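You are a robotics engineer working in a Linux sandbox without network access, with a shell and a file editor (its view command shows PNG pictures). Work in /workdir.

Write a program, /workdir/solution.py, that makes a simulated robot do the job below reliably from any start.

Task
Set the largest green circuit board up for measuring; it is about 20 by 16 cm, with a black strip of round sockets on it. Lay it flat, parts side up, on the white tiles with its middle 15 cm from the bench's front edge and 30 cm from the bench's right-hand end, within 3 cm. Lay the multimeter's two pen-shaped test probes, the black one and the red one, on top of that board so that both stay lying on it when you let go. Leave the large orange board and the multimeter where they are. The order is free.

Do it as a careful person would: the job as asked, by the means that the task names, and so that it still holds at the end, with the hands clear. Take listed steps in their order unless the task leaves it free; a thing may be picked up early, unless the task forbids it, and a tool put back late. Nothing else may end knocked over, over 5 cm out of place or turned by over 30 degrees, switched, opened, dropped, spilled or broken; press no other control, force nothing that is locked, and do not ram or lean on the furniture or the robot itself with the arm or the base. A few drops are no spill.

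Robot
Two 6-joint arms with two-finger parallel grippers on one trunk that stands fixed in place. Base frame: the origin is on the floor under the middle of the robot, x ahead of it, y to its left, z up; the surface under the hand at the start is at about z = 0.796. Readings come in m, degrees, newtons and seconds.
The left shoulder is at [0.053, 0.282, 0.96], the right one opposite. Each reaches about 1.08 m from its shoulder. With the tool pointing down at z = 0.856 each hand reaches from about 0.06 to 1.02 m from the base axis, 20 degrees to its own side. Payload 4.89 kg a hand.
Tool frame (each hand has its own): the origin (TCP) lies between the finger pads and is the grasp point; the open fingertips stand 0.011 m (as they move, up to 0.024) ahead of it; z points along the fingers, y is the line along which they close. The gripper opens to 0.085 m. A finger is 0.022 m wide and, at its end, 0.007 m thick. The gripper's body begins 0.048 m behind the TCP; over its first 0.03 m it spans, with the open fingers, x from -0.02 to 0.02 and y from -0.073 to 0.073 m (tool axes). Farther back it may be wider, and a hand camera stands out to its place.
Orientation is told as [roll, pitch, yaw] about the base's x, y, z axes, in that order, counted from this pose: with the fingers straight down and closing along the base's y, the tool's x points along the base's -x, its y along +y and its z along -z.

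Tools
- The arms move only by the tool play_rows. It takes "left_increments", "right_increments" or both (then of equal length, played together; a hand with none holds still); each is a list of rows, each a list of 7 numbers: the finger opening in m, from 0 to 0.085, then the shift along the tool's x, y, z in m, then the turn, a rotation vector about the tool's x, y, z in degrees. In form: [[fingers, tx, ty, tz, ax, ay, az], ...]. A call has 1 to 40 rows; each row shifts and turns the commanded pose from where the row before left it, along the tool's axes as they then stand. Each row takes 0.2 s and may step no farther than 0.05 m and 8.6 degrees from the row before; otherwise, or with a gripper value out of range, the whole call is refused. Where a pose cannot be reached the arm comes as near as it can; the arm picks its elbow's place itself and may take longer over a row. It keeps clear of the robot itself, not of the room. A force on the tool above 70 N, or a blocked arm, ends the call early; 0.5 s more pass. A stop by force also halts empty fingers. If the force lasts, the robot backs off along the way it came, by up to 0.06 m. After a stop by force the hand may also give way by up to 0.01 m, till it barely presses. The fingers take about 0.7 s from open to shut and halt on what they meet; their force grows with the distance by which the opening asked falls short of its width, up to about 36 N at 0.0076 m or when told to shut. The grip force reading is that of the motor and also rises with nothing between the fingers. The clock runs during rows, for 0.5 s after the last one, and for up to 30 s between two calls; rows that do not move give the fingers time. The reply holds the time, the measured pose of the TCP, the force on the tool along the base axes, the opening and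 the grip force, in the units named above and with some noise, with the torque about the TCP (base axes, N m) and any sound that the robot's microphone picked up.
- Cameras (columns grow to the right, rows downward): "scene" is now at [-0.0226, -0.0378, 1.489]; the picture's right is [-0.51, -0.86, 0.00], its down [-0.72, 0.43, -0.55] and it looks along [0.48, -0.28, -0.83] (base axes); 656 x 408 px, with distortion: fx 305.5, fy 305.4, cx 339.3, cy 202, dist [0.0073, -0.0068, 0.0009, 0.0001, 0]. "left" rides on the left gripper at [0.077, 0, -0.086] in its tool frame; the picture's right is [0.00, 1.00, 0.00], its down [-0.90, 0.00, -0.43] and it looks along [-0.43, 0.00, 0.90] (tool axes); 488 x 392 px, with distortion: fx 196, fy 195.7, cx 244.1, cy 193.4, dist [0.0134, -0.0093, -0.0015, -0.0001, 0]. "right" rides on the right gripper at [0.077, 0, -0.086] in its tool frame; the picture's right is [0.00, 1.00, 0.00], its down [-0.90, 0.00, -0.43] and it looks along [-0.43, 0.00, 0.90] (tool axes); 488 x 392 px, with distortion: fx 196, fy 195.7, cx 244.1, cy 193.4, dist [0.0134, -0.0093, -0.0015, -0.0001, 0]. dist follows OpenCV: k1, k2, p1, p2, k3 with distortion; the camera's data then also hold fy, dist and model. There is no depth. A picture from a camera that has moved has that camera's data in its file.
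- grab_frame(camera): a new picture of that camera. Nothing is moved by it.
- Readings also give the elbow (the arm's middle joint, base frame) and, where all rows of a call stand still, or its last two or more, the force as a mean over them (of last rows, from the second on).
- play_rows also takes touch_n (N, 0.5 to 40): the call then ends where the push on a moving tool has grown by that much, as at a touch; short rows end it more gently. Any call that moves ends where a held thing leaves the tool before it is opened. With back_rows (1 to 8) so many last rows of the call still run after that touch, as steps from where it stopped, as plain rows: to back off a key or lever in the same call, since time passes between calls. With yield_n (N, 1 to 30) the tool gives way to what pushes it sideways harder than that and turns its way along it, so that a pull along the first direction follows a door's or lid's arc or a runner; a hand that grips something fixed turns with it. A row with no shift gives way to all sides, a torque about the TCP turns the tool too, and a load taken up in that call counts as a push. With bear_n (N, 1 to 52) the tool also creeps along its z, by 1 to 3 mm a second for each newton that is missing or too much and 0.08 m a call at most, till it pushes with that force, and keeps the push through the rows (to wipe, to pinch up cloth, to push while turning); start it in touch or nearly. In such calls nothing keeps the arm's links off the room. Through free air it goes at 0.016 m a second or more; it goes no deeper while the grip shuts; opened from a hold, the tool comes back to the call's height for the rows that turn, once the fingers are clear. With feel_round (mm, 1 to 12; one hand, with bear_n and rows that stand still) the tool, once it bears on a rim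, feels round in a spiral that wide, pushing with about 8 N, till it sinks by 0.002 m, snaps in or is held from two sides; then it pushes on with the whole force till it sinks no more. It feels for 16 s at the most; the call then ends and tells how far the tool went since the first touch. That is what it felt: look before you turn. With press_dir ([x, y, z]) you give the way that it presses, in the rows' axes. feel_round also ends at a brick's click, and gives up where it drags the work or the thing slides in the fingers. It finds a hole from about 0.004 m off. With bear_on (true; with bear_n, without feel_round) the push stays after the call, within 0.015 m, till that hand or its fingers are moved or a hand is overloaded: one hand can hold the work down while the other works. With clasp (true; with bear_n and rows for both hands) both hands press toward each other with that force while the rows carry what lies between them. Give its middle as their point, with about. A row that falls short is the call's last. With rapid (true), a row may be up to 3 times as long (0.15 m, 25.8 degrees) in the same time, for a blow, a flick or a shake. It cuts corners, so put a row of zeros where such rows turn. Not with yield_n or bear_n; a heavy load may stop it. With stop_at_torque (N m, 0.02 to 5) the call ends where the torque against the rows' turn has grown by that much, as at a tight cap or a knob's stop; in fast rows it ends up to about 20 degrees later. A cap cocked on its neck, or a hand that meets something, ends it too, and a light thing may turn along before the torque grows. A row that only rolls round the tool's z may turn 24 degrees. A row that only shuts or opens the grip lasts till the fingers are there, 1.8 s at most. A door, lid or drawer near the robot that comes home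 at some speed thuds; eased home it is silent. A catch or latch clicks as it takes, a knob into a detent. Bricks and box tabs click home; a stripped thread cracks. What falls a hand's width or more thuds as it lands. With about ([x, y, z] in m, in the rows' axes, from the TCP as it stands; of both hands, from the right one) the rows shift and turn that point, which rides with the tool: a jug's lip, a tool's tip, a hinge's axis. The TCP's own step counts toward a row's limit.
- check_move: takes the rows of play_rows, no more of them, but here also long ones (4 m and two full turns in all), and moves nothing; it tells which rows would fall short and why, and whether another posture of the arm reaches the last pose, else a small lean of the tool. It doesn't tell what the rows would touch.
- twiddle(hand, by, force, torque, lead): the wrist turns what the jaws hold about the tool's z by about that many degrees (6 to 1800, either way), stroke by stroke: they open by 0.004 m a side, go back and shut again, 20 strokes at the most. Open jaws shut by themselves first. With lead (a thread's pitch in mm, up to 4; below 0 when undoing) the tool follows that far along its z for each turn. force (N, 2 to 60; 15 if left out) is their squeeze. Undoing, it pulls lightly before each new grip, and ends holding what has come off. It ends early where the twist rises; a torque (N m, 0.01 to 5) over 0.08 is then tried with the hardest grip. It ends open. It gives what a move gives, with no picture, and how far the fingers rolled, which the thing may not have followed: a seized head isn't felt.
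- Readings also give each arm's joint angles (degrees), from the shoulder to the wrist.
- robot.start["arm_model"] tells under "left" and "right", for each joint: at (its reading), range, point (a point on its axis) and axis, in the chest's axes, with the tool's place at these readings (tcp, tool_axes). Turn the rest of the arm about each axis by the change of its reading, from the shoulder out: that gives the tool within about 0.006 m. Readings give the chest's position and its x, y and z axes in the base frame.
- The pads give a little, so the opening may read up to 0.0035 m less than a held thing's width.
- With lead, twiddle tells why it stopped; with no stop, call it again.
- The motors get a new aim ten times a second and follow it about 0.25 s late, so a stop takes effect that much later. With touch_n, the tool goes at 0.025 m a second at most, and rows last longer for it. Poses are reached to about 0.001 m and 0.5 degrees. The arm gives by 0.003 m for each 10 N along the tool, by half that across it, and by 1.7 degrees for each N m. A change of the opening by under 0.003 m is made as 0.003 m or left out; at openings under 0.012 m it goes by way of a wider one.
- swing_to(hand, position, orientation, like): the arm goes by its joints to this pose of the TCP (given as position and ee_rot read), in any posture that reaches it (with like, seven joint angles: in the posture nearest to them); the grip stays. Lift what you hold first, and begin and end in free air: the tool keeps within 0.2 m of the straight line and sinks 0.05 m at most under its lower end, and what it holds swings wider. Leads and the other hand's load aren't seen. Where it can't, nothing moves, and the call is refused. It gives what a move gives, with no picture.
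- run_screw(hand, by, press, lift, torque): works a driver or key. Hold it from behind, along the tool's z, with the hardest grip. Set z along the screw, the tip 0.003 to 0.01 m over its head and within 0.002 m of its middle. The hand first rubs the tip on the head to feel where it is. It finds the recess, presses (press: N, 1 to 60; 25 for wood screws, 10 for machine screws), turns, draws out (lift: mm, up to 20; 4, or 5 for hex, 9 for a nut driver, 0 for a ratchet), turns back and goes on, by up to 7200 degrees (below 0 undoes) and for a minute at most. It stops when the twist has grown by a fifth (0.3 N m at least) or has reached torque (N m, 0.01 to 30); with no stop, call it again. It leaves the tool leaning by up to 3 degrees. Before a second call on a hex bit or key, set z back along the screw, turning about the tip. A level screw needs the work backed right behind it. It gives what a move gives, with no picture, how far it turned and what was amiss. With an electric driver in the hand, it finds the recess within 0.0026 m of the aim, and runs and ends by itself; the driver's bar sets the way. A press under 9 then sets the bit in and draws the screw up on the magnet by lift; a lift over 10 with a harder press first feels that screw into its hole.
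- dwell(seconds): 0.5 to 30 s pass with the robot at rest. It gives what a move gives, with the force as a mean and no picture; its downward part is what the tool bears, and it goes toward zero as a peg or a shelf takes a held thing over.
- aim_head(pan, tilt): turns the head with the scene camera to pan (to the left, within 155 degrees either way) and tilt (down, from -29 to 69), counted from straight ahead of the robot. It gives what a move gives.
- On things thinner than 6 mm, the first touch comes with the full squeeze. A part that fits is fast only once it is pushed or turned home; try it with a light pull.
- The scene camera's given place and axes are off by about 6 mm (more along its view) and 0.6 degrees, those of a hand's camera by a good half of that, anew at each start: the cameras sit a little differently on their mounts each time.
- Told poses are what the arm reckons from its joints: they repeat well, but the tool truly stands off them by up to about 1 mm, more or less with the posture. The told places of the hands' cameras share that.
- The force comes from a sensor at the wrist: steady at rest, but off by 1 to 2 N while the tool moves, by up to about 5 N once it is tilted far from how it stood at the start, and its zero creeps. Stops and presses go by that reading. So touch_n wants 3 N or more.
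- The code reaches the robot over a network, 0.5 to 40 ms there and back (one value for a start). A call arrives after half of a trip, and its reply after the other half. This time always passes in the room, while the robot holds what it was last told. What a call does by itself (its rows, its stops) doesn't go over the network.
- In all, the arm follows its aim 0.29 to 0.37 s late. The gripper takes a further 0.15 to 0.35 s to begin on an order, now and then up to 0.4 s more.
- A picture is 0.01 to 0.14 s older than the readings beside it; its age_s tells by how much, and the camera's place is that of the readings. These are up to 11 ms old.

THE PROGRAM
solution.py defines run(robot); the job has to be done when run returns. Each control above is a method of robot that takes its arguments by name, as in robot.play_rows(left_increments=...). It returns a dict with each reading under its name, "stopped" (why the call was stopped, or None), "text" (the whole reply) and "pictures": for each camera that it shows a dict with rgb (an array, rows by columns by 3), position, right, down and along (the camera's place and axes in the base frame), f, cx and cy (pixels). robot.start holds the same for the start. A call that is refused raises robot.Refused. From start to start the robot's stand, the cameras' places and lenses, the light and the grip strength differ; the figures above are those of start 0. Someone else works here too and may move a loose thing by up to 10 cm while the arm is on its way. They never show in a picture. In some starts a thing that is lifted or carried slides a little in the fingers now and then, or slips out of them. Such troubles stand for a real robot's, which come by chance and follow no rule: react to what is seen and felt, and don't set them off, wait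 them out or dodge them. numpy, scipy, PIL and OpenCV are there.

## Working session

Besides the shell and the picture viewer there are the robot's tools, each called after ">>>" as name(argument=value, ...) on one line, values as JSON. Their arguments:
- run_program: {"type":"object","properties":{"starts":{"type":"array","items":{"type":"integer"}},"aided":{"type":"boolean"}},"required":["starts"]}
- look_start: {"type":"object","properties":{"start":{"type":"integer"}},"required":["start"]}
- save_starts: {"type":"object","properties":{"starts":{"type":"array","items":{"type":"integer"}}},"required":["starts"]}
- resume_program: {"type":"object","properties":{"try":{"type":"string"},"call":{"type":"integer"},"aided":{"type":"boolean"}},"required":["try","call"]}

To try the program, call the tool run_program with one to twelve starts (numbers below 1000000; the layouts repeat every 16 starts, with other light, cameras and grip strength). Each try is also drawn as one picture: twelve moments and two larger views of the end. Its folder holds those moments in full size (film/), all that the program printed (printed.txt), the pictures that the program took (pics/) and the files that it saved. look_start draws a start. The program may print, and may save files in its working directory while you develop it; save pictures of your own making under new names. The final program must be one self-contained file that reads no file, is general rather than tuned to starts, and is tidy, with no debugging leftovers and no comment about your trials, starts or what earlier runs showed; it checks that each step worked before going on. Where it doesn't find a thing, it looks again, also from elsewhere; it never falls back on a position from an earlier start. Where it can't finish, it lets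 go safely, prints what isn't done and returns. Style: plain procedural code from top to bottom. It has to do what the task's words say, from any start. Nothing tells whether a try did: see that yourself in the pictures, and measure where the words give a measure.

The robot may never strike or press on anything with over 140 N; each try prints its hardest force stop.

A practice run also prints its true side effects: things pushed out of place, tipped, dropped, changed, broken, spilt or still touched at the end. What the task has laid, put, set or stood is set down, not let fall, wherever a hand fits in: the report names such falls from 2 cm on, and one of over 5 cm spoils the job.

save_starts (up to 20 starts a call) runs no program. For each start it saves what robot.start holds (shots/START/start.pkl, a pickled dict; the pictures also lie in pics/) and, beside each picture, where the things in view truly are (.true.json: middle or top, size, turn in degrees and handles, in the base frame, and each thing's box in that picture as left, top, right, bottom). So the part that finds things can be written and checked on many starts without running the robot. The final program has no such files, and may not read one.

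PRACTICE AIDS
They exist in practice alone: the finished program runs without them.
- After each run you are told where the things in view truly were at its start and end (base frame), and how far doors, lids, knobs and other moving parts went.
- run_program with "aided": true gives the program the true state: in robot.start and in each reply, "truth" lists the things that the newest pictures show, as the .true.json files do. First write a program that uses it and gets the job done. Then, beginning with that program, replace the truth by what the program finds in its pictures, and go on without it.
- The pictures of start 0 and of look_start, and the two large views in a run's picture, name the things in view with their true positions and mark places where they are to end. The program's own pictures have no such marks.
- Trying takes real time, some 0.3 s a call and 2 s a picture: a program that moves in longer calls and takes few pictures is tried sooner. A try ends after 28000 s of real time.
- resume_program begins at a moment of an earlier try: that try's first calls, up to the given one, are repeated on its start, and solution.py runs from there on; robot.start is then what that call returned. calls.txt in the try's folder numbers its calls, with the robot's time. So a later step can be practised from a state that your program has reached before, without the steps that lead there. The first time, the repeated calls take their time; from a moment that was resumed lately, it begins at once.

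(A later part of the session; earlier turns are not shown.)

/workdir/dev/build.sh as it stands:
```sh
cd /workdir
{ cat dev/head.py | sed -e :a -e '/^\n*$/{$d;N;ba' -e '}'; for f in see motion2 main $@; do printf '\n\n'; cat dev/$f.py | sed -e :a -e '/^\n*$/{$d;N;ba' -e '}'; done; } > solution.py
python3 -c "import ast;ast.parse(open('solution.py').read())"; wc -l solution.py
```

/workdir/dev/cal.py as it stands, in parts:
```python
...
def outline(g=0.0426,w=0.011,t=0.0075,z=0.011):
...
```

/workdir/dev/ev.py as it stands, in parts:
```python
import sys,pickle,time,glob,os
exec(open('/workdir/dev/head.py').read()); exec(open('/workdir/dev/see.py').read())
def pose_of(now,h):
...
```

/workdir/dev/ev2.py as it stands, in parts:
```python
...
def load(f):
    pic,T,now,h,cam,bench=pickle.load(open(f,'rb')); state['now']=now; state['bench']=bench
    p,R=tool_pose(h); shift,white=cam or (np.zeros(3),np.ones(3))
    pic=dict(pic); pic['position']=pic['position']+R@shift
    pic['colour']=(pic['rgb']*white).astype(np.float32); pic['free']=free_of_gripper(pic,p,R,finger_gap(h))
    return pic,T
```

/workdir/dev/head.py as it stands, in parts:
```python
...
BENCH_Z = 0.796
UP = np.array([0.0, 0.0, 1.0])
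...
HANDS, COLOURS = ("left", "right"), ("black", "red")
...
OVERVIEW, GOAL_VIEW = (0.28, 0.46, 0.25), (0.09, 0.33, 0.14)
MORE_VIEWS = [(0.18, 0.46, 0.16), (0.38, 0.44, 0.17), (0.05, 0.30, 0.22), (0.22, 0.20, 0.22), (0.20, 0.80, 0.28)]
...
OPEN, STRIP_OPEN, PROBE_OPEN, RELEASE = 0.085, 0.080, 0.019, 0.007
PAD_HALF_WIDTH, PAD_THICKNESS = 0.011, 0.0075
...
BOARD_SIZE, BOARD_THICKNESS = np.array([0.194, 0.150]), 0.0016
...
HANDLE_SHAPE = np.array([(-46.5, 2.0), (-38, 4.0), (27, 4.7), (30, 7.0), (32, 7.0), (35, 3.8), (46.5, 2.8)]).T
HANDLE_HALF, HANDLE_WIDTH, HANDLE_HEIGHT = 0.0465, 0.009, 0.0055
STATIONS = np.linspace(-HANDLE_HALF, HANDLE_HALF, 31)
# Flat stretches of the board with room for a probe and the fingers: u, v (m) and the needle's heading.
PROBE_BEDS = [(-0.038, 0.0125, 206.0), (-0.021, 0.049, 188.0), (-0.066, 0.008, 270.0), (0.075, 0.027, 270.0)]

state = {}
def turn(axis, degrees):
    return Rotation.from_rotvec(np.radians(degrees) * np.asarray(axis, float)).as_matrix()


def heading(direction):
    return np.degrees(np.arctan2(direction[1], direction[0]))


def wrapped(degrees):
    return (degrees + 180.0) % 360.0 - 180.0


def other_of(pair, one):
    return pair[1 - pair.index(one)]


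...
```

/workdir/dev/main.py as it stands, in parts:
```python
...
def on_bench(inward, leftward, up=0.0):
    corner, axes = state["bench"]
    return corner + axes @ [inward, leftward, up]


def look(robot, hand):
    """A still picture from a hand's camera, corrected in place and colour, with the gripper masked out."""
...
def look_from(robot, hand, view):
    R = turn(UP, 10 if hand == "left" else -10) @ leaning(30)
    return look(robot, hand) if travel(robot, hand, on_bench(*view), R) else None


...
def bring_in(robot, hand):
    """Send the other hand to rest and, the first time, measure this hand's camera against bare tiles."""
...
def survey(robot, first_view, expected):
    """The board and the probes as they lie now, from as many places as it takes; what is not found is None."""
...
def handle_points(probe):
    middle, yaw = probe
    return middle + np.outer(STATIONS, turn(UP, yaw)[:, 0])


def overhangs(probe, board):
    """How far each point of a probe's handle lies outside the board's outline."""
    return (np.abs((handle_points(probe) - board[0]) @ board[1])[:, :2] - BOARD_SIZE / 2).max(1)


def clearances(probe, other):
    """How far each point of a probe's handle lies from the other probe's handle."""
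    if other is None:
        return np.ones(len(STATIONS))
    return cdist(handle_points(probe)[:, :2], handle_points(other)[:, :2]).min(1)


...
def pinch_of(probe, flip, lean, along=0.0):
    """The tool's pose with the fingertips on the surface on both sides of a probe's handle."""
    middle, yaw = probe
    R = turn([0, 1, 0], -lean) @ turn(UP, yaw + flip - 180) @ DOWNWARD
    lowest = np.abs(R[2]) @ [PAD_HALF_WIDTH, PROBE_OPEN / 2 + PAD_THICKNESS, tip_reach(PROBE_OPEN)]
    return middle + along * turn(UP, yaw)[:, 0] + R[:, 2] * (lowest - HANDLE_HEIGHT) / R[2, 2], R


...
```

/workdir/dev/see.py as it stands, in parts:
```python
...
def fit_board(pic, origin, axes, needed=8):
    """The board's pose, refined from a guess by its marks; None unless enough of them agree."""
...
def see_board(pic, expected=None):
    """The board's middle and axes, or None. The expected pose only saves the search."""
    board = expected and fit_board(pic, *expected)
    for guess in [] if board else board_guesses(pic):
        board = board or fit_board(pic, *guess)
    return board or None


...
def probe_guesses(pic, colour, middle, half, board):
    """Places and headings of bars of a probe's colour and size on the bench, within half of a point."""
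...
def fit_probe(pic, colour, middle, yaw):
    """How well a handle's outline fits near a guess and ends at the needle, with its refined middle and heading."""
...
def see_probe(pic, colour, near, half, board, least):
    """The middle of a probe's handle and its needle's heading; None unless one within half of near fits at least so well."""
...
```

```bash
cd /workdir; cat dev/main.py
```

```text
# ---------------------------------------------------------------- looking round

def leaning(pitch):
    """Tool axes with the fingers leaning ahead and the camera on top; at 30 degrees it looks straight down."""
    return turn([0, 1, 0], -pitch) @ turn(UP, 180) @ DOWNWARD


def on_bench(inward, leftward, up=0.0):
    corner, axes = state["bench"]
    return corner + axes @ [inward, leftward, up]


def look(robot, hand):
    """A still picture from a hand's camera, corrected in place and colour, with the gripper masked out."""
    state["now"] = robot.dwell(seconds=0.5)
    pic = dict(robot.grab_frame(camera=hand)["pictures"][hand])
    p, R = tool_pose(hand)
    shift, balance = state["cameras"].get(hand, (np.zeros(3), np.ones(3)))
    pic["position"] = pic["position"] + R @ shift
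    pic["colour"] = (pic["rgb"] * balance).astype(np.float32)
    pic["free"] = free_of_gripper(pic, p, R, finger_gap(hand))
    return pic


def look_from(robot, hand, view):
    R = turn(UP, 10 if hand == "left" else -10) @ leaning(30)
    return look(robot, hand) if travel(robot, hand, on_bench(*view), R) else None


def find_corner(robot):
    pics = []
    for place in CORNER_VIEWS:
        if travel(robot, "right", np.array(place), DOWNWARD):
            pics.append(look(robot, "right"))
            corner = len(pics) >= 3 and see_corner(pics)
            if corner:
                return corner
    return None


def rest(robot, hand):
    if np.linalg.norm(tool_pose(hand)[0] - REST[hand]) > 0.02:
        travel(robot, hand, np.array(REST[hand]), DOWNWARD)


def bring_in(robot, hand):
    """Send the other hand to rest and, the first time, measure this hand's camera against bare tiles."""
    rest(robot, other_of(HANDS, hand))
    for view in BARE_TILES:
        pic = None if hand in state["cameras"] else look_from(robot, hand, view)
        if pic:
            shift, contrast = camera_shift(pic, *tool_pose(hand), finger_gap(hand))
            white = np.median(pic["rgb"][100:200, 150:340].reshape(-1, 3), 0)
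            if contrast > 0.2:
                state["cameras"][hand] = shift, white.mean() / white


def survey(robot, first_view, expected):
    """The board and the probes as they lie now, from as many places as it takes; what is not found is None."""
    board, probes = None, dict.fromkeys(COLOURS)
    for hand in HANDS:
        bring_in(robot, hand)
        for view in dict.fromkeys([first_view, OVERVIEW, GOAL_VIEW, *MORE_VIEWS]):
            pic = look_from(robot, hand, view)
            if pic is None:
                continue
            board = board or see_board(pic, expected)
            for colour in COLOURS:
                probes[colour] = probes[colour] or see_probe(pic, colour, on_bench(view[0] + 0.1, view[1]), 0.33, board, 0.86)
            if board and all(probes.values()):
                return board, probes
    return board, probes


# ---------------------------------------------------------------- moving the board

def tilt(axes):
    return np.degrees(np.arccos(min(axes[2, 2], 1.0)))


def levelled(axes):
    return turn(UP, heading(axes[:, 0]))


def squared(axes):
    """Level axes with the board's long side along the bench's front edge, by the smaller turn."""
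    bench_axes = state["bench"][1]
    return bench_axes @ turn(UP, np.copysign(90, heading(bench_axes.T @ axes[:, 0])))


def grip_of(board, side, pitch):
    """The tool's pose with the fingertips on the board, one close beyond each end of the socket strip."""
    origin, axes = board
    axes = axes if tilt(axes) > 2.5 else levelled(axes)
    height = tip_reach(STRIP_OPEN) * np.cos(np.radians(pitch)) + PAD_HALF_WIDTH * np.sin(np.radians(pitch))
    return origin + axes @ (STRIP_MIDDLE + height * UP), axes @ turn(UP, STRIP_TURN + side) @ leaning(pitch)


def plan_board(board):
    """A hand, a side and the most upright lean with which the board can be taken and brought to its place."""
    laid = on_bench(*GOAL), squared(board[1])
    for skew in (0, 5, -5):
        for pitch in (30, 37, 45, 53):
            for hand in HANDS:
                for side in (90 + skew, -90 + skew):
                    p, R = grip_of(board, side, pitch)
                    if can_follow(hand, [(p + 0.025 * UP, R), (p, R), grip_of(laid, side, pitch)]):
                        return hand, side, pitch
    return None


def note_grip(hand, board):
    p, R = tool_pose(hand)
    state["grip"] = R.T @ (board[0] - p), R.T @ board[1]


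def held_board(hand):
    p, R = tool_pose(hand)
    offset, twist = state["grip"]
    return p + R @ offset, R @ twist


def take_board(robot, board, hand, side, pitch):
    """Close in on the board, looking twice on the way, and grip its socket strip. Tells whether it is held."""
    for back, above, slack in ((0.04, 0.065, 0.02), (0.0, 0.025, 0.005)):
        p, R = grip_of(board, side, pitch)
        place = p + above * UP - back * turn(UP, heading(R[:, 2]))[:, 0]
        there = travel(robot, hand, place, R) if back else glide(robot, hand, place, R)
        board = there and see_board(look(robot, hand), board)
        if not board or np.linalg.norm(grip_of(board, side, pitch)[0] - p) > slack:
            return False
    p, R = grip_of(board, side, pitch)
    glide(robot, hand, p + 0.02 * UP, R)
    if not glide(robot, hand, p + 0.007 * UP, R, step=0.002, touch_n=5.0):
        return False
    set_fingers(robot, hand, STRIP_OPEN)
    feel_down(robot, hand, p[2])
    glide(robot, hand, tool_pose(hand)[0] + 0.0025 * UP)
    gap = set_fingers(robot, hand, 0.0)
    note_grip(hand, board)
    return abs(gap - STRIP_LENGTH) < 0.004


def lay_board(robot, hand, spot):
    """Draw the held board off what it lay on and lower it at a spot. Tells whether it came down on the tiles there.

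    After each stretch the board is looked at in the grip, so that the next one levels it again if it has slid."""
    origin, axes = held_board(hand)
    inward, end = state["bench"][1][:, 0], on_bench(*spot, 0.03)
    highest = origin[2] + np.abs(axes[2, :2]) @ BOARD_SIZE / 2
    lifted = np.r_[origin[:2], max(highest + 0.014, end[2])]
    clear = lifted - inward * np.clip((lifted - end) @ inward, 0.0, 0.19)
    stretches = [(lifted, levelled(axes), 0.004), ((lifted + clear) / 2, levelled(axes), 0.02), (clear, levelled(axes), 0.02),
                 ((clear + end) / 2, squared(axes), 0.02), (end, squared(axes), 0.02), (end - 0.012 * UP, squared(axes), 0.004)]
    for origin, axes, step in stretches:
        offset, twist = state["grip"]
        R = axes @ twist.T
        glide(robot, hand, origin - R @ offset, R, step)
        seen = holds(hand) and see_board(look(robot, hand), held_board(hand))
        if not holds(hand):
            return False
        if seen and np.linalg.norm(seen[0] - held_board(hand)[0]) < 0.03:
            note_grip(hand, seen)
    room = held_board(hand)[0][2] - BENCH_Z - BOARD_THICKNESS
    return set_down(robot, hand, tool_pose(hand)[0][2] - room) < 0.006


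def move_board(robot, board):
    """Bring the board to its place; if something lies under it there, set it aside so that the place can be cleared."""
    plan = plan_board(board)
    if plan is None:
        return False
    hand, arrived = plan[0], False
    bring_in(robot, hand)
    if take_board(robot, board, *plan):
        arrived = lay_board(robot, hand, GOAL)
        if not arrived and holds(hand):
            lay_board(robot, hand, STAND_BY)
    let_go(robot, hand)
    return arrived


def board_is_placed(board):
    origin, axes = board
    return np.linalg.norm((origin - on_bench(*GOAL))[:2]) < 0.015 and origin[2] < BENCH_Z + 0.012 and tilt(axes) < 3.5


# ---------------------------------------------------------------- moving a probe

def handle_points(probe):
    middle, yaw = probe
    return middle + np.outer(STATIONS, turn(UP, yaw)[:, 0])


def overhangs(probe, board):
    """How far each point of a probe's handle lies outside the board's outline."""
    return (np.abs((handle_points(probe) - board[0]) @ board[1])[:, :2] - BOARD_SIZE / 2).max(1)


def clearances(probe, other):
    """How far each point of a probe's handle lies from the other probe's handle."""
    if other is None:
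        return np.ones(len(STATIONS))
    return cdist(handle_points(probe)[:, :2], handle_points(other)[:, :2]).min(1)


def finger_room(probe, other, along):
    """The room to spare between the other probe and the fingers, if they pinch so far from the handle's middle."""
    return clearances(probe, other)[abs(STATIONS - along) < PAD_HALF_WIDTH].min() - PROBE_OPEN / 2 - PAD_THICKNESS - HANDLE_WIDTH / 2


def pinch_point(probe, other):
    """Where to pinch a handle: clear of the other probe, else where it lies across it; None if they lie side by side."""
    for along in (0.0, -0.01, 0.01, -0.02, -0.03):
        if finger_room(probe, other, along) > 0:
            return along
    apart = np.where((STATIONS > -0.032) & (STATIONS < 0.016), clearances(probe, other), 1.0)
    return STATIONS[apart.argmin()] if apart.min() < HANDLE_WIDTH / 2 else None


def beds_in(frame, beds, other):
    """The beds as poses of a probe, those with room beside the other probe first."""
    origin, axes = frame
    poses = [(origin + axes @ [u, v, HANDLE_HEIGHT], heading(axes[:, 0]) + yaw) for u, v, yaw in beds]
    return sorted(poses, key=lambda bed: -min(0.0, finger_room(bed, other, 0.0), clearances(bed, other).min() - 0.013))


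def pinch_of(probe, flip, lean, along=0.0):
    """The tool's pose with the fingertips on the surface on both sides of a probe's handle."""
    middle, yaw = probe
    R = turn([0, 1, 0], -lean) @ turn(UP, yaw + flip - 180) @ DOWNWARD
    lowest = np.abs(R[2]) @ [PAD_HALF_WIDTH, PROBE_OPEN / 2 + PAD_THICKNESS, tip_reach(PROBE_OPEN)]
    return middle + along * turn(UP, yaw)[:, 0] + R[:, 2] * (lowest - HANDLE_HEIGHT) / R[2, 2], R


def plan_probe(probe, beds):
    """A bed, a hand and the most upright hold with which the probe can be taken and laid there."""
    for bed in beds:
        for lean in (0, 8, 15):
            for hand in HANDS:
                for flip in (0, 180):
                    p, R = pinch_of(probe, flip, lean)
                    if can_follow(hand, [(p - 0.075 * R[:, 2], R), (p, R), pinch_of(bed, flip, 0)]):
                        return bed, hand, flip, lean
    return None


def close_in_on_probe(robot, colour, probe, board, hand, flip, lean):
    """Bring the hand over a probe, looking twice on the way. Gives its pose as last seen; None if it is not there."""
    for back, slack in ((0.075, 0.025), (0.03, 0.007)):
        p, R = pinch_of(probe, flip, lean)
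        place = p - back * R[:, 2]
        there = travel(robot, hand, place, R, PROBE_OPEN) if back > 0.05 else glide(robot, hand, place, R)
        seen = there and see_probe(look(robot, hand), colour, probe[0], 0.12, board, 0.78)
        if not seen:
            return None
        turned = wrapped(2 * (seen[1] - probe[1])) / 2
        if np.linalg.norm(seen[0] - probe[0]) > slack or abs(turned) > 20:
            return None
        probe = seen[0], probe[1] + turned
    return probe


def pinch_probe(robot, hand, p, R):
    """Feel for the surface on both sides of a handle and shut the fingers just above it. Tells whether it is held."""
    glide(robot, hand, p + 0.025 * UP, R)
    if feel_down(robot, hand, p[2]) > 0.013:
        return False
    glide(robot, hand, tool_pose(hand)[0] + 0.0012 * UP)
    return abs(set_fingers(robot, hand, 0.0) - HANDLE_WIDTH) < 0.003


def slide_probe(robot, hand, probe, p, R):
    """Draw a probe back toward its lead under the shut fingertips, out from beside the other one."""
    state["opening"][hand] = 0.0
    glide(robot, hand, p + 0.025 * UP, R, step=0.002)
    if abs(feel_down(robot, hand, p[2] + HANDLE_WIDTH)) < 0.005:
        glide(robot, hand, tool_pose(hand)[0] - 0.07 * turn(UP, probe[1])[:, 0], step=0.005, bear_n=4.0)


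def move_probe(robot, colour, probes, board, beds):
    """Take a probe and lay it on the first of the beds within reach; later tries pinch a little to one side."""
    probe, other = probes[colour], probes[other_of(COLOURS, colour)]
    aside = (0.0, 0.0, 0.0025, -0.0025)[state["tries"][colour] % 4]
    state["tries"][colour] += 1
    plan = plan_probe(probe, beds_in(*beds, other))
    if plan is None:
        return
    bed, hand, flip, lean = plan
    bring_in(robot, hand)
    probe = close_in_on_probe(robot, colour, probe, board, hand, flip, lean)
    if probe is None:
        return
    along = pinch_point(probe, other)
    p, R = pinch_of(probe, flip, lean, along or 0.0)
    if along is None:
        slide_probe(robot, hand, probe, p, R)
    elif pinch_probe(robot, hand, p + aside * R[:, 1], R):
        p, R = pinch_of(bed, flip, 0, along)
        lifted = tool_pose(hand)[0] + 0.025 * UP
        glide(robot, hand, lifted, step=0.008)
        if holds(hand):
            glide(robot, hand, np.r_[p[:2], lifted[2]], R)
        if holds(hand):
            set_down(robot, hand, p[2] + 0.002)
    let_go(robot, hand)


# ---------------------------------------------------------------- the job

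def do_job(robot):
    """Look, take the next step that is still open, and look again; state["undone"] tells what was last seen amiss."""
    state["bench"] = find_corner(robot)
    if state["bench"] is None:
        print("The bench's corner was not found.")
        return
    view, expected = OVERVIEW, None
    for rounds_left in range(ROUNDS, -1, -1):
        board, probes = survey(robot, view, expected)
        if board is None:
            print("The green board was not found.")
            return
        placed = board_is_placed(board)
        loose = [c for c in COLOURS if probes[c] is None or overhangs(probes[c], board).max() > 0.0]
        state["undone"] = ([] if placed else ["board"]) + loose
        within_sight = sorted((c for c in loose if probes[c]), key=lambda c: state["tries"][c] // 2)
        if rounds_left == 0 or (placed and not within_sight):
            return
        laid = on_bench(*GOAL), squared(board[1])
        in_the_way = [c for c in within_sight if overhangs(probes[c], laid).min() < 0.015 and state["tries"][c] < 4]
        view, expected = GOAL_VIEW if placed else OVERVIEW, board
        if placed:
            move_probe(robot, within_sight[0], probes, board, (board, PROBE_BEDS))
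        elif in_the_way:
            move_probe(robot, in_the_way[0], probes, board, (state["bench"], SPARE_BEDS))
        elif move_board(robot, board):
            view, expected = GOAL_VIEW, laid


def run(robot):
    state.update(now=robot.start, model=robot.start["arm_model"], opening=dict.fromkeys(HANDS, OPEN), cameras={},
                 tries=dict.fromkeys(COLOURS, 0), undone=["board", *COLOURS])
    try:
        do_job(robot)
    except robot.Refused as refusal:
        print("A move was refused:", refusal)
    for hand in HANDS:
        if holds(hand):
            set_down(robot, hand, BENCH_Z + 0.02)
            let_go(robot, hand)
        rest(robot, hand)
    for thing in state["undone"]:
        print("Not done: the green board is not at its place." if thing == "board" else
              f"Not done: the {thing} probe is not on the board.")
    if not state["undone"]:
        print("The board lies at its place with both probes on it.")
```

```bash
cd /workdir; cat dev/wrap.py dev/scen.py dev/sum.py dev/ends.py dev/t3.py dev/ev2.py; ls runs
```

```text
# ======== development logging only
import pickle, functools, traceback
np.set_printoptions(precision=4, suppress=True, linewidth=200)
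TT = {}
def LOG(s):
    open("log.txt", "a").write(f"{state['now']['time_s']:6.1f} {s}\n")
def fmt(x):
    if isinstance(x, np.ndarray) and x.shape == (3, 3): return f"yaw{heading(x[:,0]):.1f}/t{tilt(x):.1f}"
    if isinstance(x, (tuple, list)): return "(" + ",".join(fmt(y) for y in x) + ")"
    if isinstance(x, dict): return "{" + ",".join(f"{k}:{fmt(v)}" for k, v in x.items()) + "}"
    if isinstance(x, float): return f"{x:.4f}"
    return str(x)
def logged(name):
    f = globals()[name]
    def g(*a, **k):
        r = f(*a, **k); LOG(f"{name} -> {fmt(r)}"); return r
    globals()[name] = g
for _n in "find_corner camera_shift survey plan_board take_board lay_board move_board feel_down set_fingers plan_probe close_in_on_probe pinch_point pinch_probe slide_probe see_board see_probe".split(): logged(_n)
_fit_probe = fit_probe; FITS = []
def fit_probe(*a):
    r = _fit_probe(*a); FITS.append(round(float(r[0]), 2)); return r
_see_probe = see_probe
def see_probe(*a):
    FITS.clear(); r = _see_probe(*a); LOG(f"   fits {a[1]} {sorted(FITS)[::-1][:4]}"); return r
class Spy:
    def __init__(s, robot): s.r = robot; s.n = 0; s.start = robot.start; s.Refused = robot.Refused
    def note(s, r):
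        t = r.get("truth")
        if not t: return {}
        T = {x["name"]: x for x in (t["things"] if isinstance(t, dict) else t)}
        for n, t in T.items():
            if "centre" in t and "yaw" in t and (n not in TT or np.linalg.norm(np.array(t["centre"]) - TT[n]["centre"]) > 0.0025) and (n in TT or n in KEY):
                held = any(state["opening"][h] == 0 for h in HANDS)
                LOG(f"   TRUTH{' held' if held else ' MOVED' if n in TT else ''} {n} {t['centre']} yaw {t['yaw']} tilt {t.get('tilt')}")
        TT.update(T); return T
    def grab_frame(s, camera):
        r = s.r.grab_frame(camera=camera); T = s.note(r); s.n += 1
        now = {k: v for k, v in state["now"].items() if k not in ("pictures", "truth")}
        pickle.dump((r["pictures"][camera], T, now, camera, state["cameras"].get(camera), state.get("bench")), open(f"p{s.n:02d}.pkl", "wb"))
        LOG(f"pic p{s.n:02d} {camera} at {tool_pose(camera)[0]} gap {finger_gap(camera)}")
        return r
    def play_rows(s, **k):
        r = s.r.play_rows(**k)
        if r["stopped"] and "touch_n" not in k: LOG(f"STOP {r['stopped']}")
        return r
    def __getattr__(s, n): return getattr(s.r, n)
KEY = ("green main board", "black test probe", "red test probe")
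_run = run
def run(robot):
    state["now"] = robot.start
    _run(Spy(robot)); LOG(f"END {state['undone']} tries {state['tries']}")
# ======== development scenarios
def prelude(robot, board_to=None, probes_to=(), drop=None):
    global GOAL, squared
    state.update(now=robot.start, model=robot.start["arm_model"], opening=dict.fromkeys(HANDS, OPEN), cameras={}, tries=dict.fromkeys(COLOURS, 0))
    state["bench"] = find_corner(robot)
    board, probes = survey(robot, OVERVIEW, None)
    if drop:
        plan = plan_board(board); take_board(robot, board, *plan); p, R = tool_pose(plan[0])
        glide(robot, plan[0], p + 0.012 * UP, step=0.004); q = p + np.r_[drop[:2], 0.012]
        glide(robot, plan[0], q, turn(UP, drop[2]) @ R); feel_down(robot, plan[0], p[2]); let_go(robot, plan[0])
    if board_to:
        g, sq = GOAL, squared
        GOAL = board_to[:2]; squared = lambda a: turn(UP, -90 + board_to[2])
        for _ in range(3):
            plan = plan_board(board); bring_in(robot, plan[0])
            ok = take_board(robot, board, *plan) and (lay_board(robot, plan[0], GOAL) or holds(plan[0])); let_go(robot, plan[0])
            board, probes = survey(robot, OVERVIEW, None)
            if ok: break
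        GOAL, squared = g, sq
    for c, bed in probes_to:
        move_probe(robot, c, probes, board, (state["bench"], [bed]))
    rest(robot, "left"); LOG("END of prelude")
    robot.start = dict(state["now"], arm_model=robot.start["arm_model"])
def run(robot):
    global HANDS, survey, overhangs
    state["now"] = robot.start
    p = robot.start["pictures"]; m = np.array([v for c in ('left','right','scene') for v in p[c]['rgb'].reshape(-1,3).mean(0)])
    k = min(SEEDS, key=lambda k: np.abs(m - SEEDS[k]).sum())
    name = SCEN.get(k); r = Spy(robot); LOG(f"END scenario {name} {k}")
    if name == "inway": prelude(r, probes_to=[("black", (0.20, 0.38, 115))])
    if name == "turned": prelude(r, drop=(-0.03, 0.07, -20), probes_to=[("red", (0.39, 0.52, 70))])
    if name == "turned2": prelude(r, drop=(-0.09, 0.0, 22), probes_to=[("black", (0.303, 0.47, 87))])
    if name == "tilted": prelude(r, drop=(-0.12, 0.0, 0))
    if name == "right": HANDS = ("right", "left")
    if name == "under":
        prelude(r, probes_to=[("black", (0.19, 0.36, 100))]); o = overhangs; n = [0]
        def overhangs(p, b):
            n[0] += 1
            return o(p, b) + (1 if n[0] <= 4 else 0)
    if name == "offset":
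        s0 = survey; n = [0]
        def survey(*a):
            b, p = s0(*a); n[0] += 1
            if n[0] == 1: b = (b[0] + [-0.03, 0.08, 0], b[1])
            if n[0] == 3: p["black"] = (p["black"][0] + [-0.06, 0.06, 0], p["black"][1])
            if n[0] == 5: p["red"] = (p["red"][0] + [0.015, -0.01, 0], p["red"][1] + 12)
            return b, p
    if name == "edge": prelude(r, board_to=(0.15, 0.30, 0), probes_to=[("black", (0.222, 0.39, 80)), ("red", (0.245, 0.42, 120))])
    if name == "cross": prelude(r, probes_to=[("black", (0.315, 0.47, 120))])
    _run(r); LOG(f"END {state['undone']} tries {state['tries']}")
SCEN = {120: "inway", 121: "turned", 122: "turned2", 123: "tilted", 124: "right", 125: "under", 126: "offset", 127: "edge", 128: "cross"}
SEEDS = {120: [140.2, 132.1, 121.6, 155.4, 146.3, 134.0, 176.3, 161.8, 144.2], 121: [165.8, 162.7, 158.8, 135.3, 129.3, 121.2, 161.8, 153.7, 143.0], 122: [140.6, 133.6, 124.5, 139.4, 135.2, 127.0, 156.1, 152.7, 140.6], 123: [160.2, 154.8, 143.0, 157.2, 147.0, 135.9, 141.5, 141.3, 131.5], 124: [160.9, 147.6, 133.3, 169.7, 159.8, 147.7, 175.3, 168.6, 153.5], 125: [152.5, 141.6, 132.1, 145.9, 138.1, 129.1, 136.6, 136.8, 127.7], 126: [152.1, 141.7, 130.6, 152.6, 147.7, 138.6, 183.9, 171.2, 148.9], 127: [156.4, 149.9, 146.0, 137.8, 135.8, 131.5, 145.4, 141.8, 139.6], 128: [151.3, 138.6, 130.4, 118.4, 114.4, 108.1, 176.1, 171.3, 157.9]}
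import sys,re,glob
for d in sys.argv[1:]:
    L=open(d+'/log.txt').read().splitlines(); out=[]
    for l in L:
        t=l[:6].strip(); b=l[7:]
        if 'MOVED' in b: out.append(f"{t} "+b.replace('   TRUTH MOVED ','').replace(' test probe','').replace('green main ',''))
        elif b.startswith('STOP'): out.append(f"{t} STOP {b[5:75]}")
        elif b.startswith('feel_down'): out.append('f%.1f'%(1000*float(b.split()[-1])))
        elif b.startswith('pinch_point') and '0.0000' not in b: out.append('along'+b[14:])
        elif b.startswith('plan_board'): out.append(b[14:])
        elif b.startswith('plan_probe'): out.append('P'+b.split(')')[1] if 'None' not in b else b)
        elif re.match(r'(take_board|close_in_on_probe|pinch_probe|slide_probe|lay_board) -> (False|None)',b) or b.startswith('END') or re.match('see_(board|probe) -> None',b): out.append(f"{t} {b}")
    print(d.split('start')[-1],':',' | '.join(out)); print()
exec(open('/workdir/dev/ev2.py').read())
ims=[]
for d in sys.argv[1:]:
    pic,T=load(sorted(glob.glob(d+'/p[0-9]*.pkl'))[-1])
    im,_=flatten(pic,on_bench(*GOAL,0.004),turn(UP,-90),0.13,0.11,0.0005 if len(sys.argv)<6 else 0.0007)
    im=np.ascontiguousarray(np.clip(im,0,255).astype(np.uint8)[::-1,:,::-1]); cv2.putText(im,d.split('start')[-1],(5,20),0,0.7,(255,0,0),2); ims.append(im)
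n=3 if len(ims)<5 else 4
while len(ims)%n: ims.append(ims[0]*0)
cv2.imwrite('/tmp/z.png',np.vstack([np.hstack(ims[i:i+n]) for i in range(0,len(ims),n)]))
exec(open('/workdir/dev/ev2.py').read())
import multiprocessing as mp
cv2.setNumThreads(1)
def one(f):
    pic,T=load(f)
    if state['bench'] is None or state['now']['left_finger_gap']<0.08 or state['now']['right_finger_gap']<0.08 or 'green main board' not in T: return []
    t=T['green main board']; B=fit_board(pic,np.array(t['centre'])-[0,0,0.0078],turn(UP,t['yaw']))
    if pic['position'][2]<1.03: return []
    out=[]
    for c in COLOURS:
        tp=T.get(c+' test probe')
        if not tp: continue
        g=np.array(tp['centre'])-0.0095*turn(UP,tp['yaw'])[:,0]
        mid=np.r_[pic['position'][:2]+[0.08,0],BENCH_Z+HANDLE_HEIGHT]
        for p,y in probe_guesses(pic,c,mid,0.33,B):
            ff=sorted((fit_probe(pic,c,p,y+k) for k in (0,180)),key=lambda x:-x[0]); s,m,a=ff[0]
            d=(m-g)@turn(UP,tp['yaw']); on=bool(B) and overhangs((m,a),B).max()<0.004
            kind='true' if np.hypot(*d[:2])<0.012 and abs(wrapped(2*(a-tp['yaw'])))<16 else 'part' if abs(d[1])<0.012 and abs(d[0])<0.07 else 'false'
            if kind=='true' and s>0.75: out.append((c,'dir',on,(s-ff[1][0])*(1 if abs(wrapped(a-tp['yaw']))<90 else -1),f))
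            out.append((c,kind,on,s,f))
    return out
if __name__=='__main__':
    F=[f for d in sys.argv[1:] for f in sorted(glob.glob(d+'/p[0-9]*.pkl'))[:45]]
    R=sum(mp.Pool(2).map(one,F,4),[])
    for c in COLOURS:
      for kind in ('true','dir','false'):
        for on in (True,False):
            v=sorted((r[3],r[4][5:]) for r in R if r[:3]==(c,kind,on))
            if v: print(c,kind,'on' if on else 'off',len(v),np.round(np.percentile([x[0] for x in v],[0,5,50,95,100]),3),v[0][1] if kind!='false' else v[-1][1])
import sys,pickle,time,glob,os
for _f in ('head','see','motion2','main'): exec(open(f'/workdir/dev/{_f}.py').read())
def load(f):
    pic,T,now,h,cam,bench=pickle.load(open(f,'rb')); state['now']=now; state['bench']=bench
    p,R=tool_pose(h); shift,white=cam or (np.zeros(3),np.ones(3))
    pic=dict(pic); pic['position']=pic['position']+R@shift
    pic['colour']=(pic['rgb']*white).astype(np.float32); pic['free']=free_of_gripper(pic,p,R,finger_gap(h))
    return pic,T
002_start4
003_start5
004_start5
005_start1
006_start1
007_start0
007_start2
007_start3
007_start6
007_start7
007_start9
008_start100
008_start101
009_start102
009_start103
009_start104
009_start105
009_start106
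009_start107
009_start108
009_start109
011_start120
011_start121
011_start122
011_start123
011_start124
011_start125
011_start126
011_start127
011_start128
012_start121
012_start122
012_start124
012_start128
```

View /workdir/start0/pics/000_scene.png

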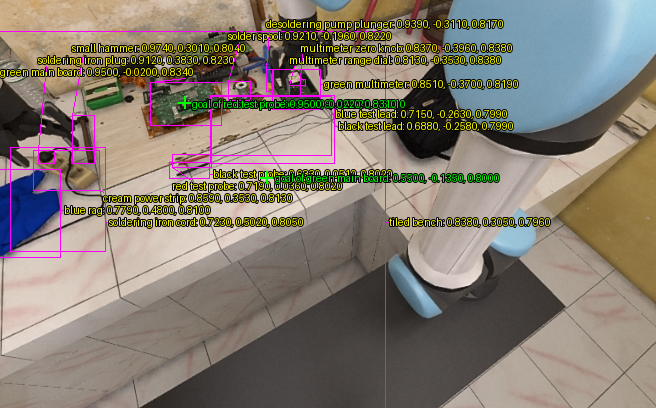

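```bash
cd /workdir; python3 - <<'E'
import re
def sub(f,a,b):
    s=open(f).read(); assert s.count(a)==1,(f,a,s.count(a)); open(f,'w').write(s.replace(a,b))
sub('dev/head.py','PROBE_BEDS = [(-0.038, 0.0125, 206.0), (-0.021, 0.049, 188.0), (-0.066, 0.008, 270.0), (0.075, 0.027, 270.0)]',
 'PROBE_BEDS = [(-0.038, 0.012, 203.0), (-0.020, 0.051, 187.0), (-0.066, 0.008, 270.0), (0.075, 0.024, 270.0)]')
sub('dev/head.py','HANDLE_HALF, HANDLE_WIDTH, HANDLE_HEIGHT = 0.0465, 0.009, 0.0055\n',
 'HANDLE_HALF, HANDLE_WIDTH, HANDLE_HEIGHT, NEEDLE_LENGTH = 0.0465, 0.009, 0.0055, 0.019\n')
sub('dev/head.py','STATIONS = np.linspace(-HANDLE_HALF, HANDLE_HALF, 31)\n',
 'STATIONS = np.linspace(-HANDLE_HALF, HANDLE_HALF, 31)\nSURE_FIT, FAIR_FIT, CLOSE_FIT = 0.90, 0.82, 0.78\n')
s=open('dev/see.py').read()
i=s.index('def see_probe(')
s=s[:i]+'''def see_probe(pic, colour, near, half, board):
    """The best fit of a probe within half of near: its score, and the handle's middle with the needle's heading."""
    fits = [(0.0, None)]
    for place, guess in probe_guesses(pic, colour, np.r_[near[:2], BENCH_Z + HANDLE_HEIGHT], half, board):
        for flip in (0, 180):
            score, middle, yaw = fit_probe(pic, colour, place, guess + flip)
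            if board and (np.abs((middle - board[0]) @ board[1])[:2] < BOARD_SIZE / 2 - 0.008).all():
                # On the board it lies higher, and the dark parts round it blur its outline.
                ray = middle - pic["position"]
                middle = middle + ray * (board[0][2] + HANDLE_HEIGHT + 0.001 - middle[2]) / ray[2]
                score += 0.06
            fits.append((score, (middle, yaw)))
    return max(fits, key=lambda fit: fit[0])
'''
open('dev/see.py','w').write(s)
s=open('dev/main.py').read()
i=s.index('def survey('); j=s.index('# ---------------------------------------------------------------- moving the board')
s=s[:i]+'''def survey(robot, first_view, expected):
    """The board and the probes as they lie now, from as many places as it takes; what is not found is None."""
    board, probes, scores = None, dict.fromkeys(COLOURS), dict.fromkeys(COLOURS, FAIR_FIT)
    for hand in HANDS:
        bring_in(robot, hand)
        for view in dict.fromkeys([first_view, OVERVIEW, GOAL_VIEW, *MORE_VIEWS]):
            pic = look_from(robot, hand, view)
            if pic is None:
                continue
            board = board or see_board(pic, expected)
            for colour in [c for c in COLOURS if scores[c] < SURE_FIT]:
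                score, probe = see_probe(pic, colour, on_bench(view[0] + 0.1, view[1]), 0.33, board)
                if score > scores[colour]:
                    scores[colour], probes[colour] = score, probe
            if board and min(scores.values()) >= SURE_FIT:
                break
        if board and all(probes.values()):
            break
    return board, probes


'''+s[j:]
i=s.index('def clearances('); j=s.index('def pinch_of(')
s=s[:i]+'''def clearances(probe, other):
    """How far each point of a probe's handle lies from the other probe, needle and all."""
    if other is None:
        return np.ones(len(STATIONS))
    middle, yaw = other
    points = np.vstack([handle_points(other), handle_points((middle + NEEDLE_LENGTH * turn(UP, yaw)[:, 0], yaw))])
    return cdist(handle_points(probe)[:, :2], points[:, :2]).min(1)


def finger_room(probe, other, along, opening):
    """The room to spare between the other probe and the opened fingers, if they stand so far from the handle's middle."""
    nearest = clearances(probe, other)[abs(STATIONS - along) < PAD_HALF_WIDTH].min()
    return nearest - opening / 2 - PAD_THICKNESS - HANDLE_WIDTH / 2


def pinch_point(probe, other):
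    """Where to pinch a handle: clear of the other probe, else where it lies across it; None if they lie side by side."""
    for along in (0.0, -0.01, 0.01, -0.02, -0.03):
        if finger_room(probe, other, along, PROBE_OPEN) > 0.002:
            return along
    apart = np.where((STATIONS > -0.032) & (STATIONS < 0.016), clearances(probe, other), 1.0)
    return STATIONS[apart.argmin()] if apart.min() < HANDLE_WIDTH / 2 else None


def beds_in(frame, beds, other):
    """The beds as poses of a probe, those with room beside the other probe first."""
    origin, axes = frame
    poses = [(origin + axes @ [u, v, HANDLE_HEIGHT], heading(axes[:, 0]) + yaw) for u, v, yaw in beds]
    return sorted(poses, key=lambda bed: -min(0.0, finger_room(bed, other, 0.0, HANDLE_WIDTH + RELEASE),
                                              clearances(bed, other).min() - 0.013))


'''+s[j:]
open('dev/main.py','w').write(s)
sub('dev/main.py','''        seen = there and see_probe(look(robot, hand), colour, probe[0], 0.12, board, 0.78)
        if not seen:
            return None
''','''        if not there:
            return None
        score, seen = see_probe(look(robot, hand), colour, probe[0], 0.12, board)
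        if score < CLOSE_FIT:
            return None
''')
sub('dev/main.py','overhangs(probes[c], board).max() > 0.0]','overhangs(probes[c], board).max() > 0.004]')
sub('dev/main.py','''        within_sight = sorted((c for c in loose if probes[c]), key=lambda c: state["tries"][c] // 2)
''','''        hemmed_in = {c: pinch_point(probes[c], probes[other_of(COLOURS, c)]) is None for c in loose if probes[c]}
        within_sight = sorted(hemmed_in, key=lambda c: state["tries"][c] // 2 + 2 * hemmed_in[c])
''')
E
cat > dev/t4.py <<'E'
exec(open('/workdir/dev/ev2.py').read())
import multiprocessing as mp
cv2.setNumThreads(1)
def one(f):
    pic,T=load(f)
    if state['bench'] is None or state['now']['left_finger_gap']<0.08 or state['now']['right_finger_gap']<0.08 or 'green main board' not in T: return []
    t=T['green main board']; B=fit_board(pic,np.array(t['centre'])-[0,0,0.0078],turn(UP,t['yaw']))
    if pic['position'][2]<1.03: return []
    out=[]
    for c in COLOURS:
        tp=T.get(c+' test probe')
        if not tp: continue
        g=np.array(tp['centre'])-0.0095*turn(UP,tp['yaw'])[:,0]
        s,pr=see_probe(pic,c,pic['position'][:2]+[0.08,0],0.33,B)
        if pr is None: out.append((c,'none',0,f)); continue
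        d=(pr[0]-g)@turn(UP,tp['yaw'])
        kind='true' if np.hypot(*d[:2])<0.012 and abs(wrapped(pr[1]-tp['yaw']))<8 else 'flip' if np.hypot(*d[:2])<0.012 else 'false'
        out.append((c,kind,s,f))
    return out
if __name__=='__main__':
    F=[f for d in sys.argv[1:] for f in sorted(glob.glob(d+'/p[0-9]*.pkl'))[:45]]
    R=sum(mp.Pool(2).map(one,F,4),[])
    for c in COLOURS:
      for kind in ('true','flip','false','none'):
        v=sorted((r[2],r[3][5:]) for r in R if r[:2]==(c,kind))
        if v: print(c,kind,len(v),np.round(np.percentile([x[0] for x in v],[0,5,50,95,100]),3),v[0][1],v[-1][1])
E
time python3 dev/t4.py runs/008* runs/009* ; sh dev/build.sh wrap scen
```

```text
black true 52 [0.936 0.946 0.968 0.978 0.991] 008_start101/p14.pkl 008_start101/p20.pkl
red true 52 [0.949 0.96  0.978 1.026 1.028] 009_start108/p14.pkl 009_start104/p20.pkl
1004 solution.py
real	0m49.024s
user	1m33.716s
sys	0m3.402s
```

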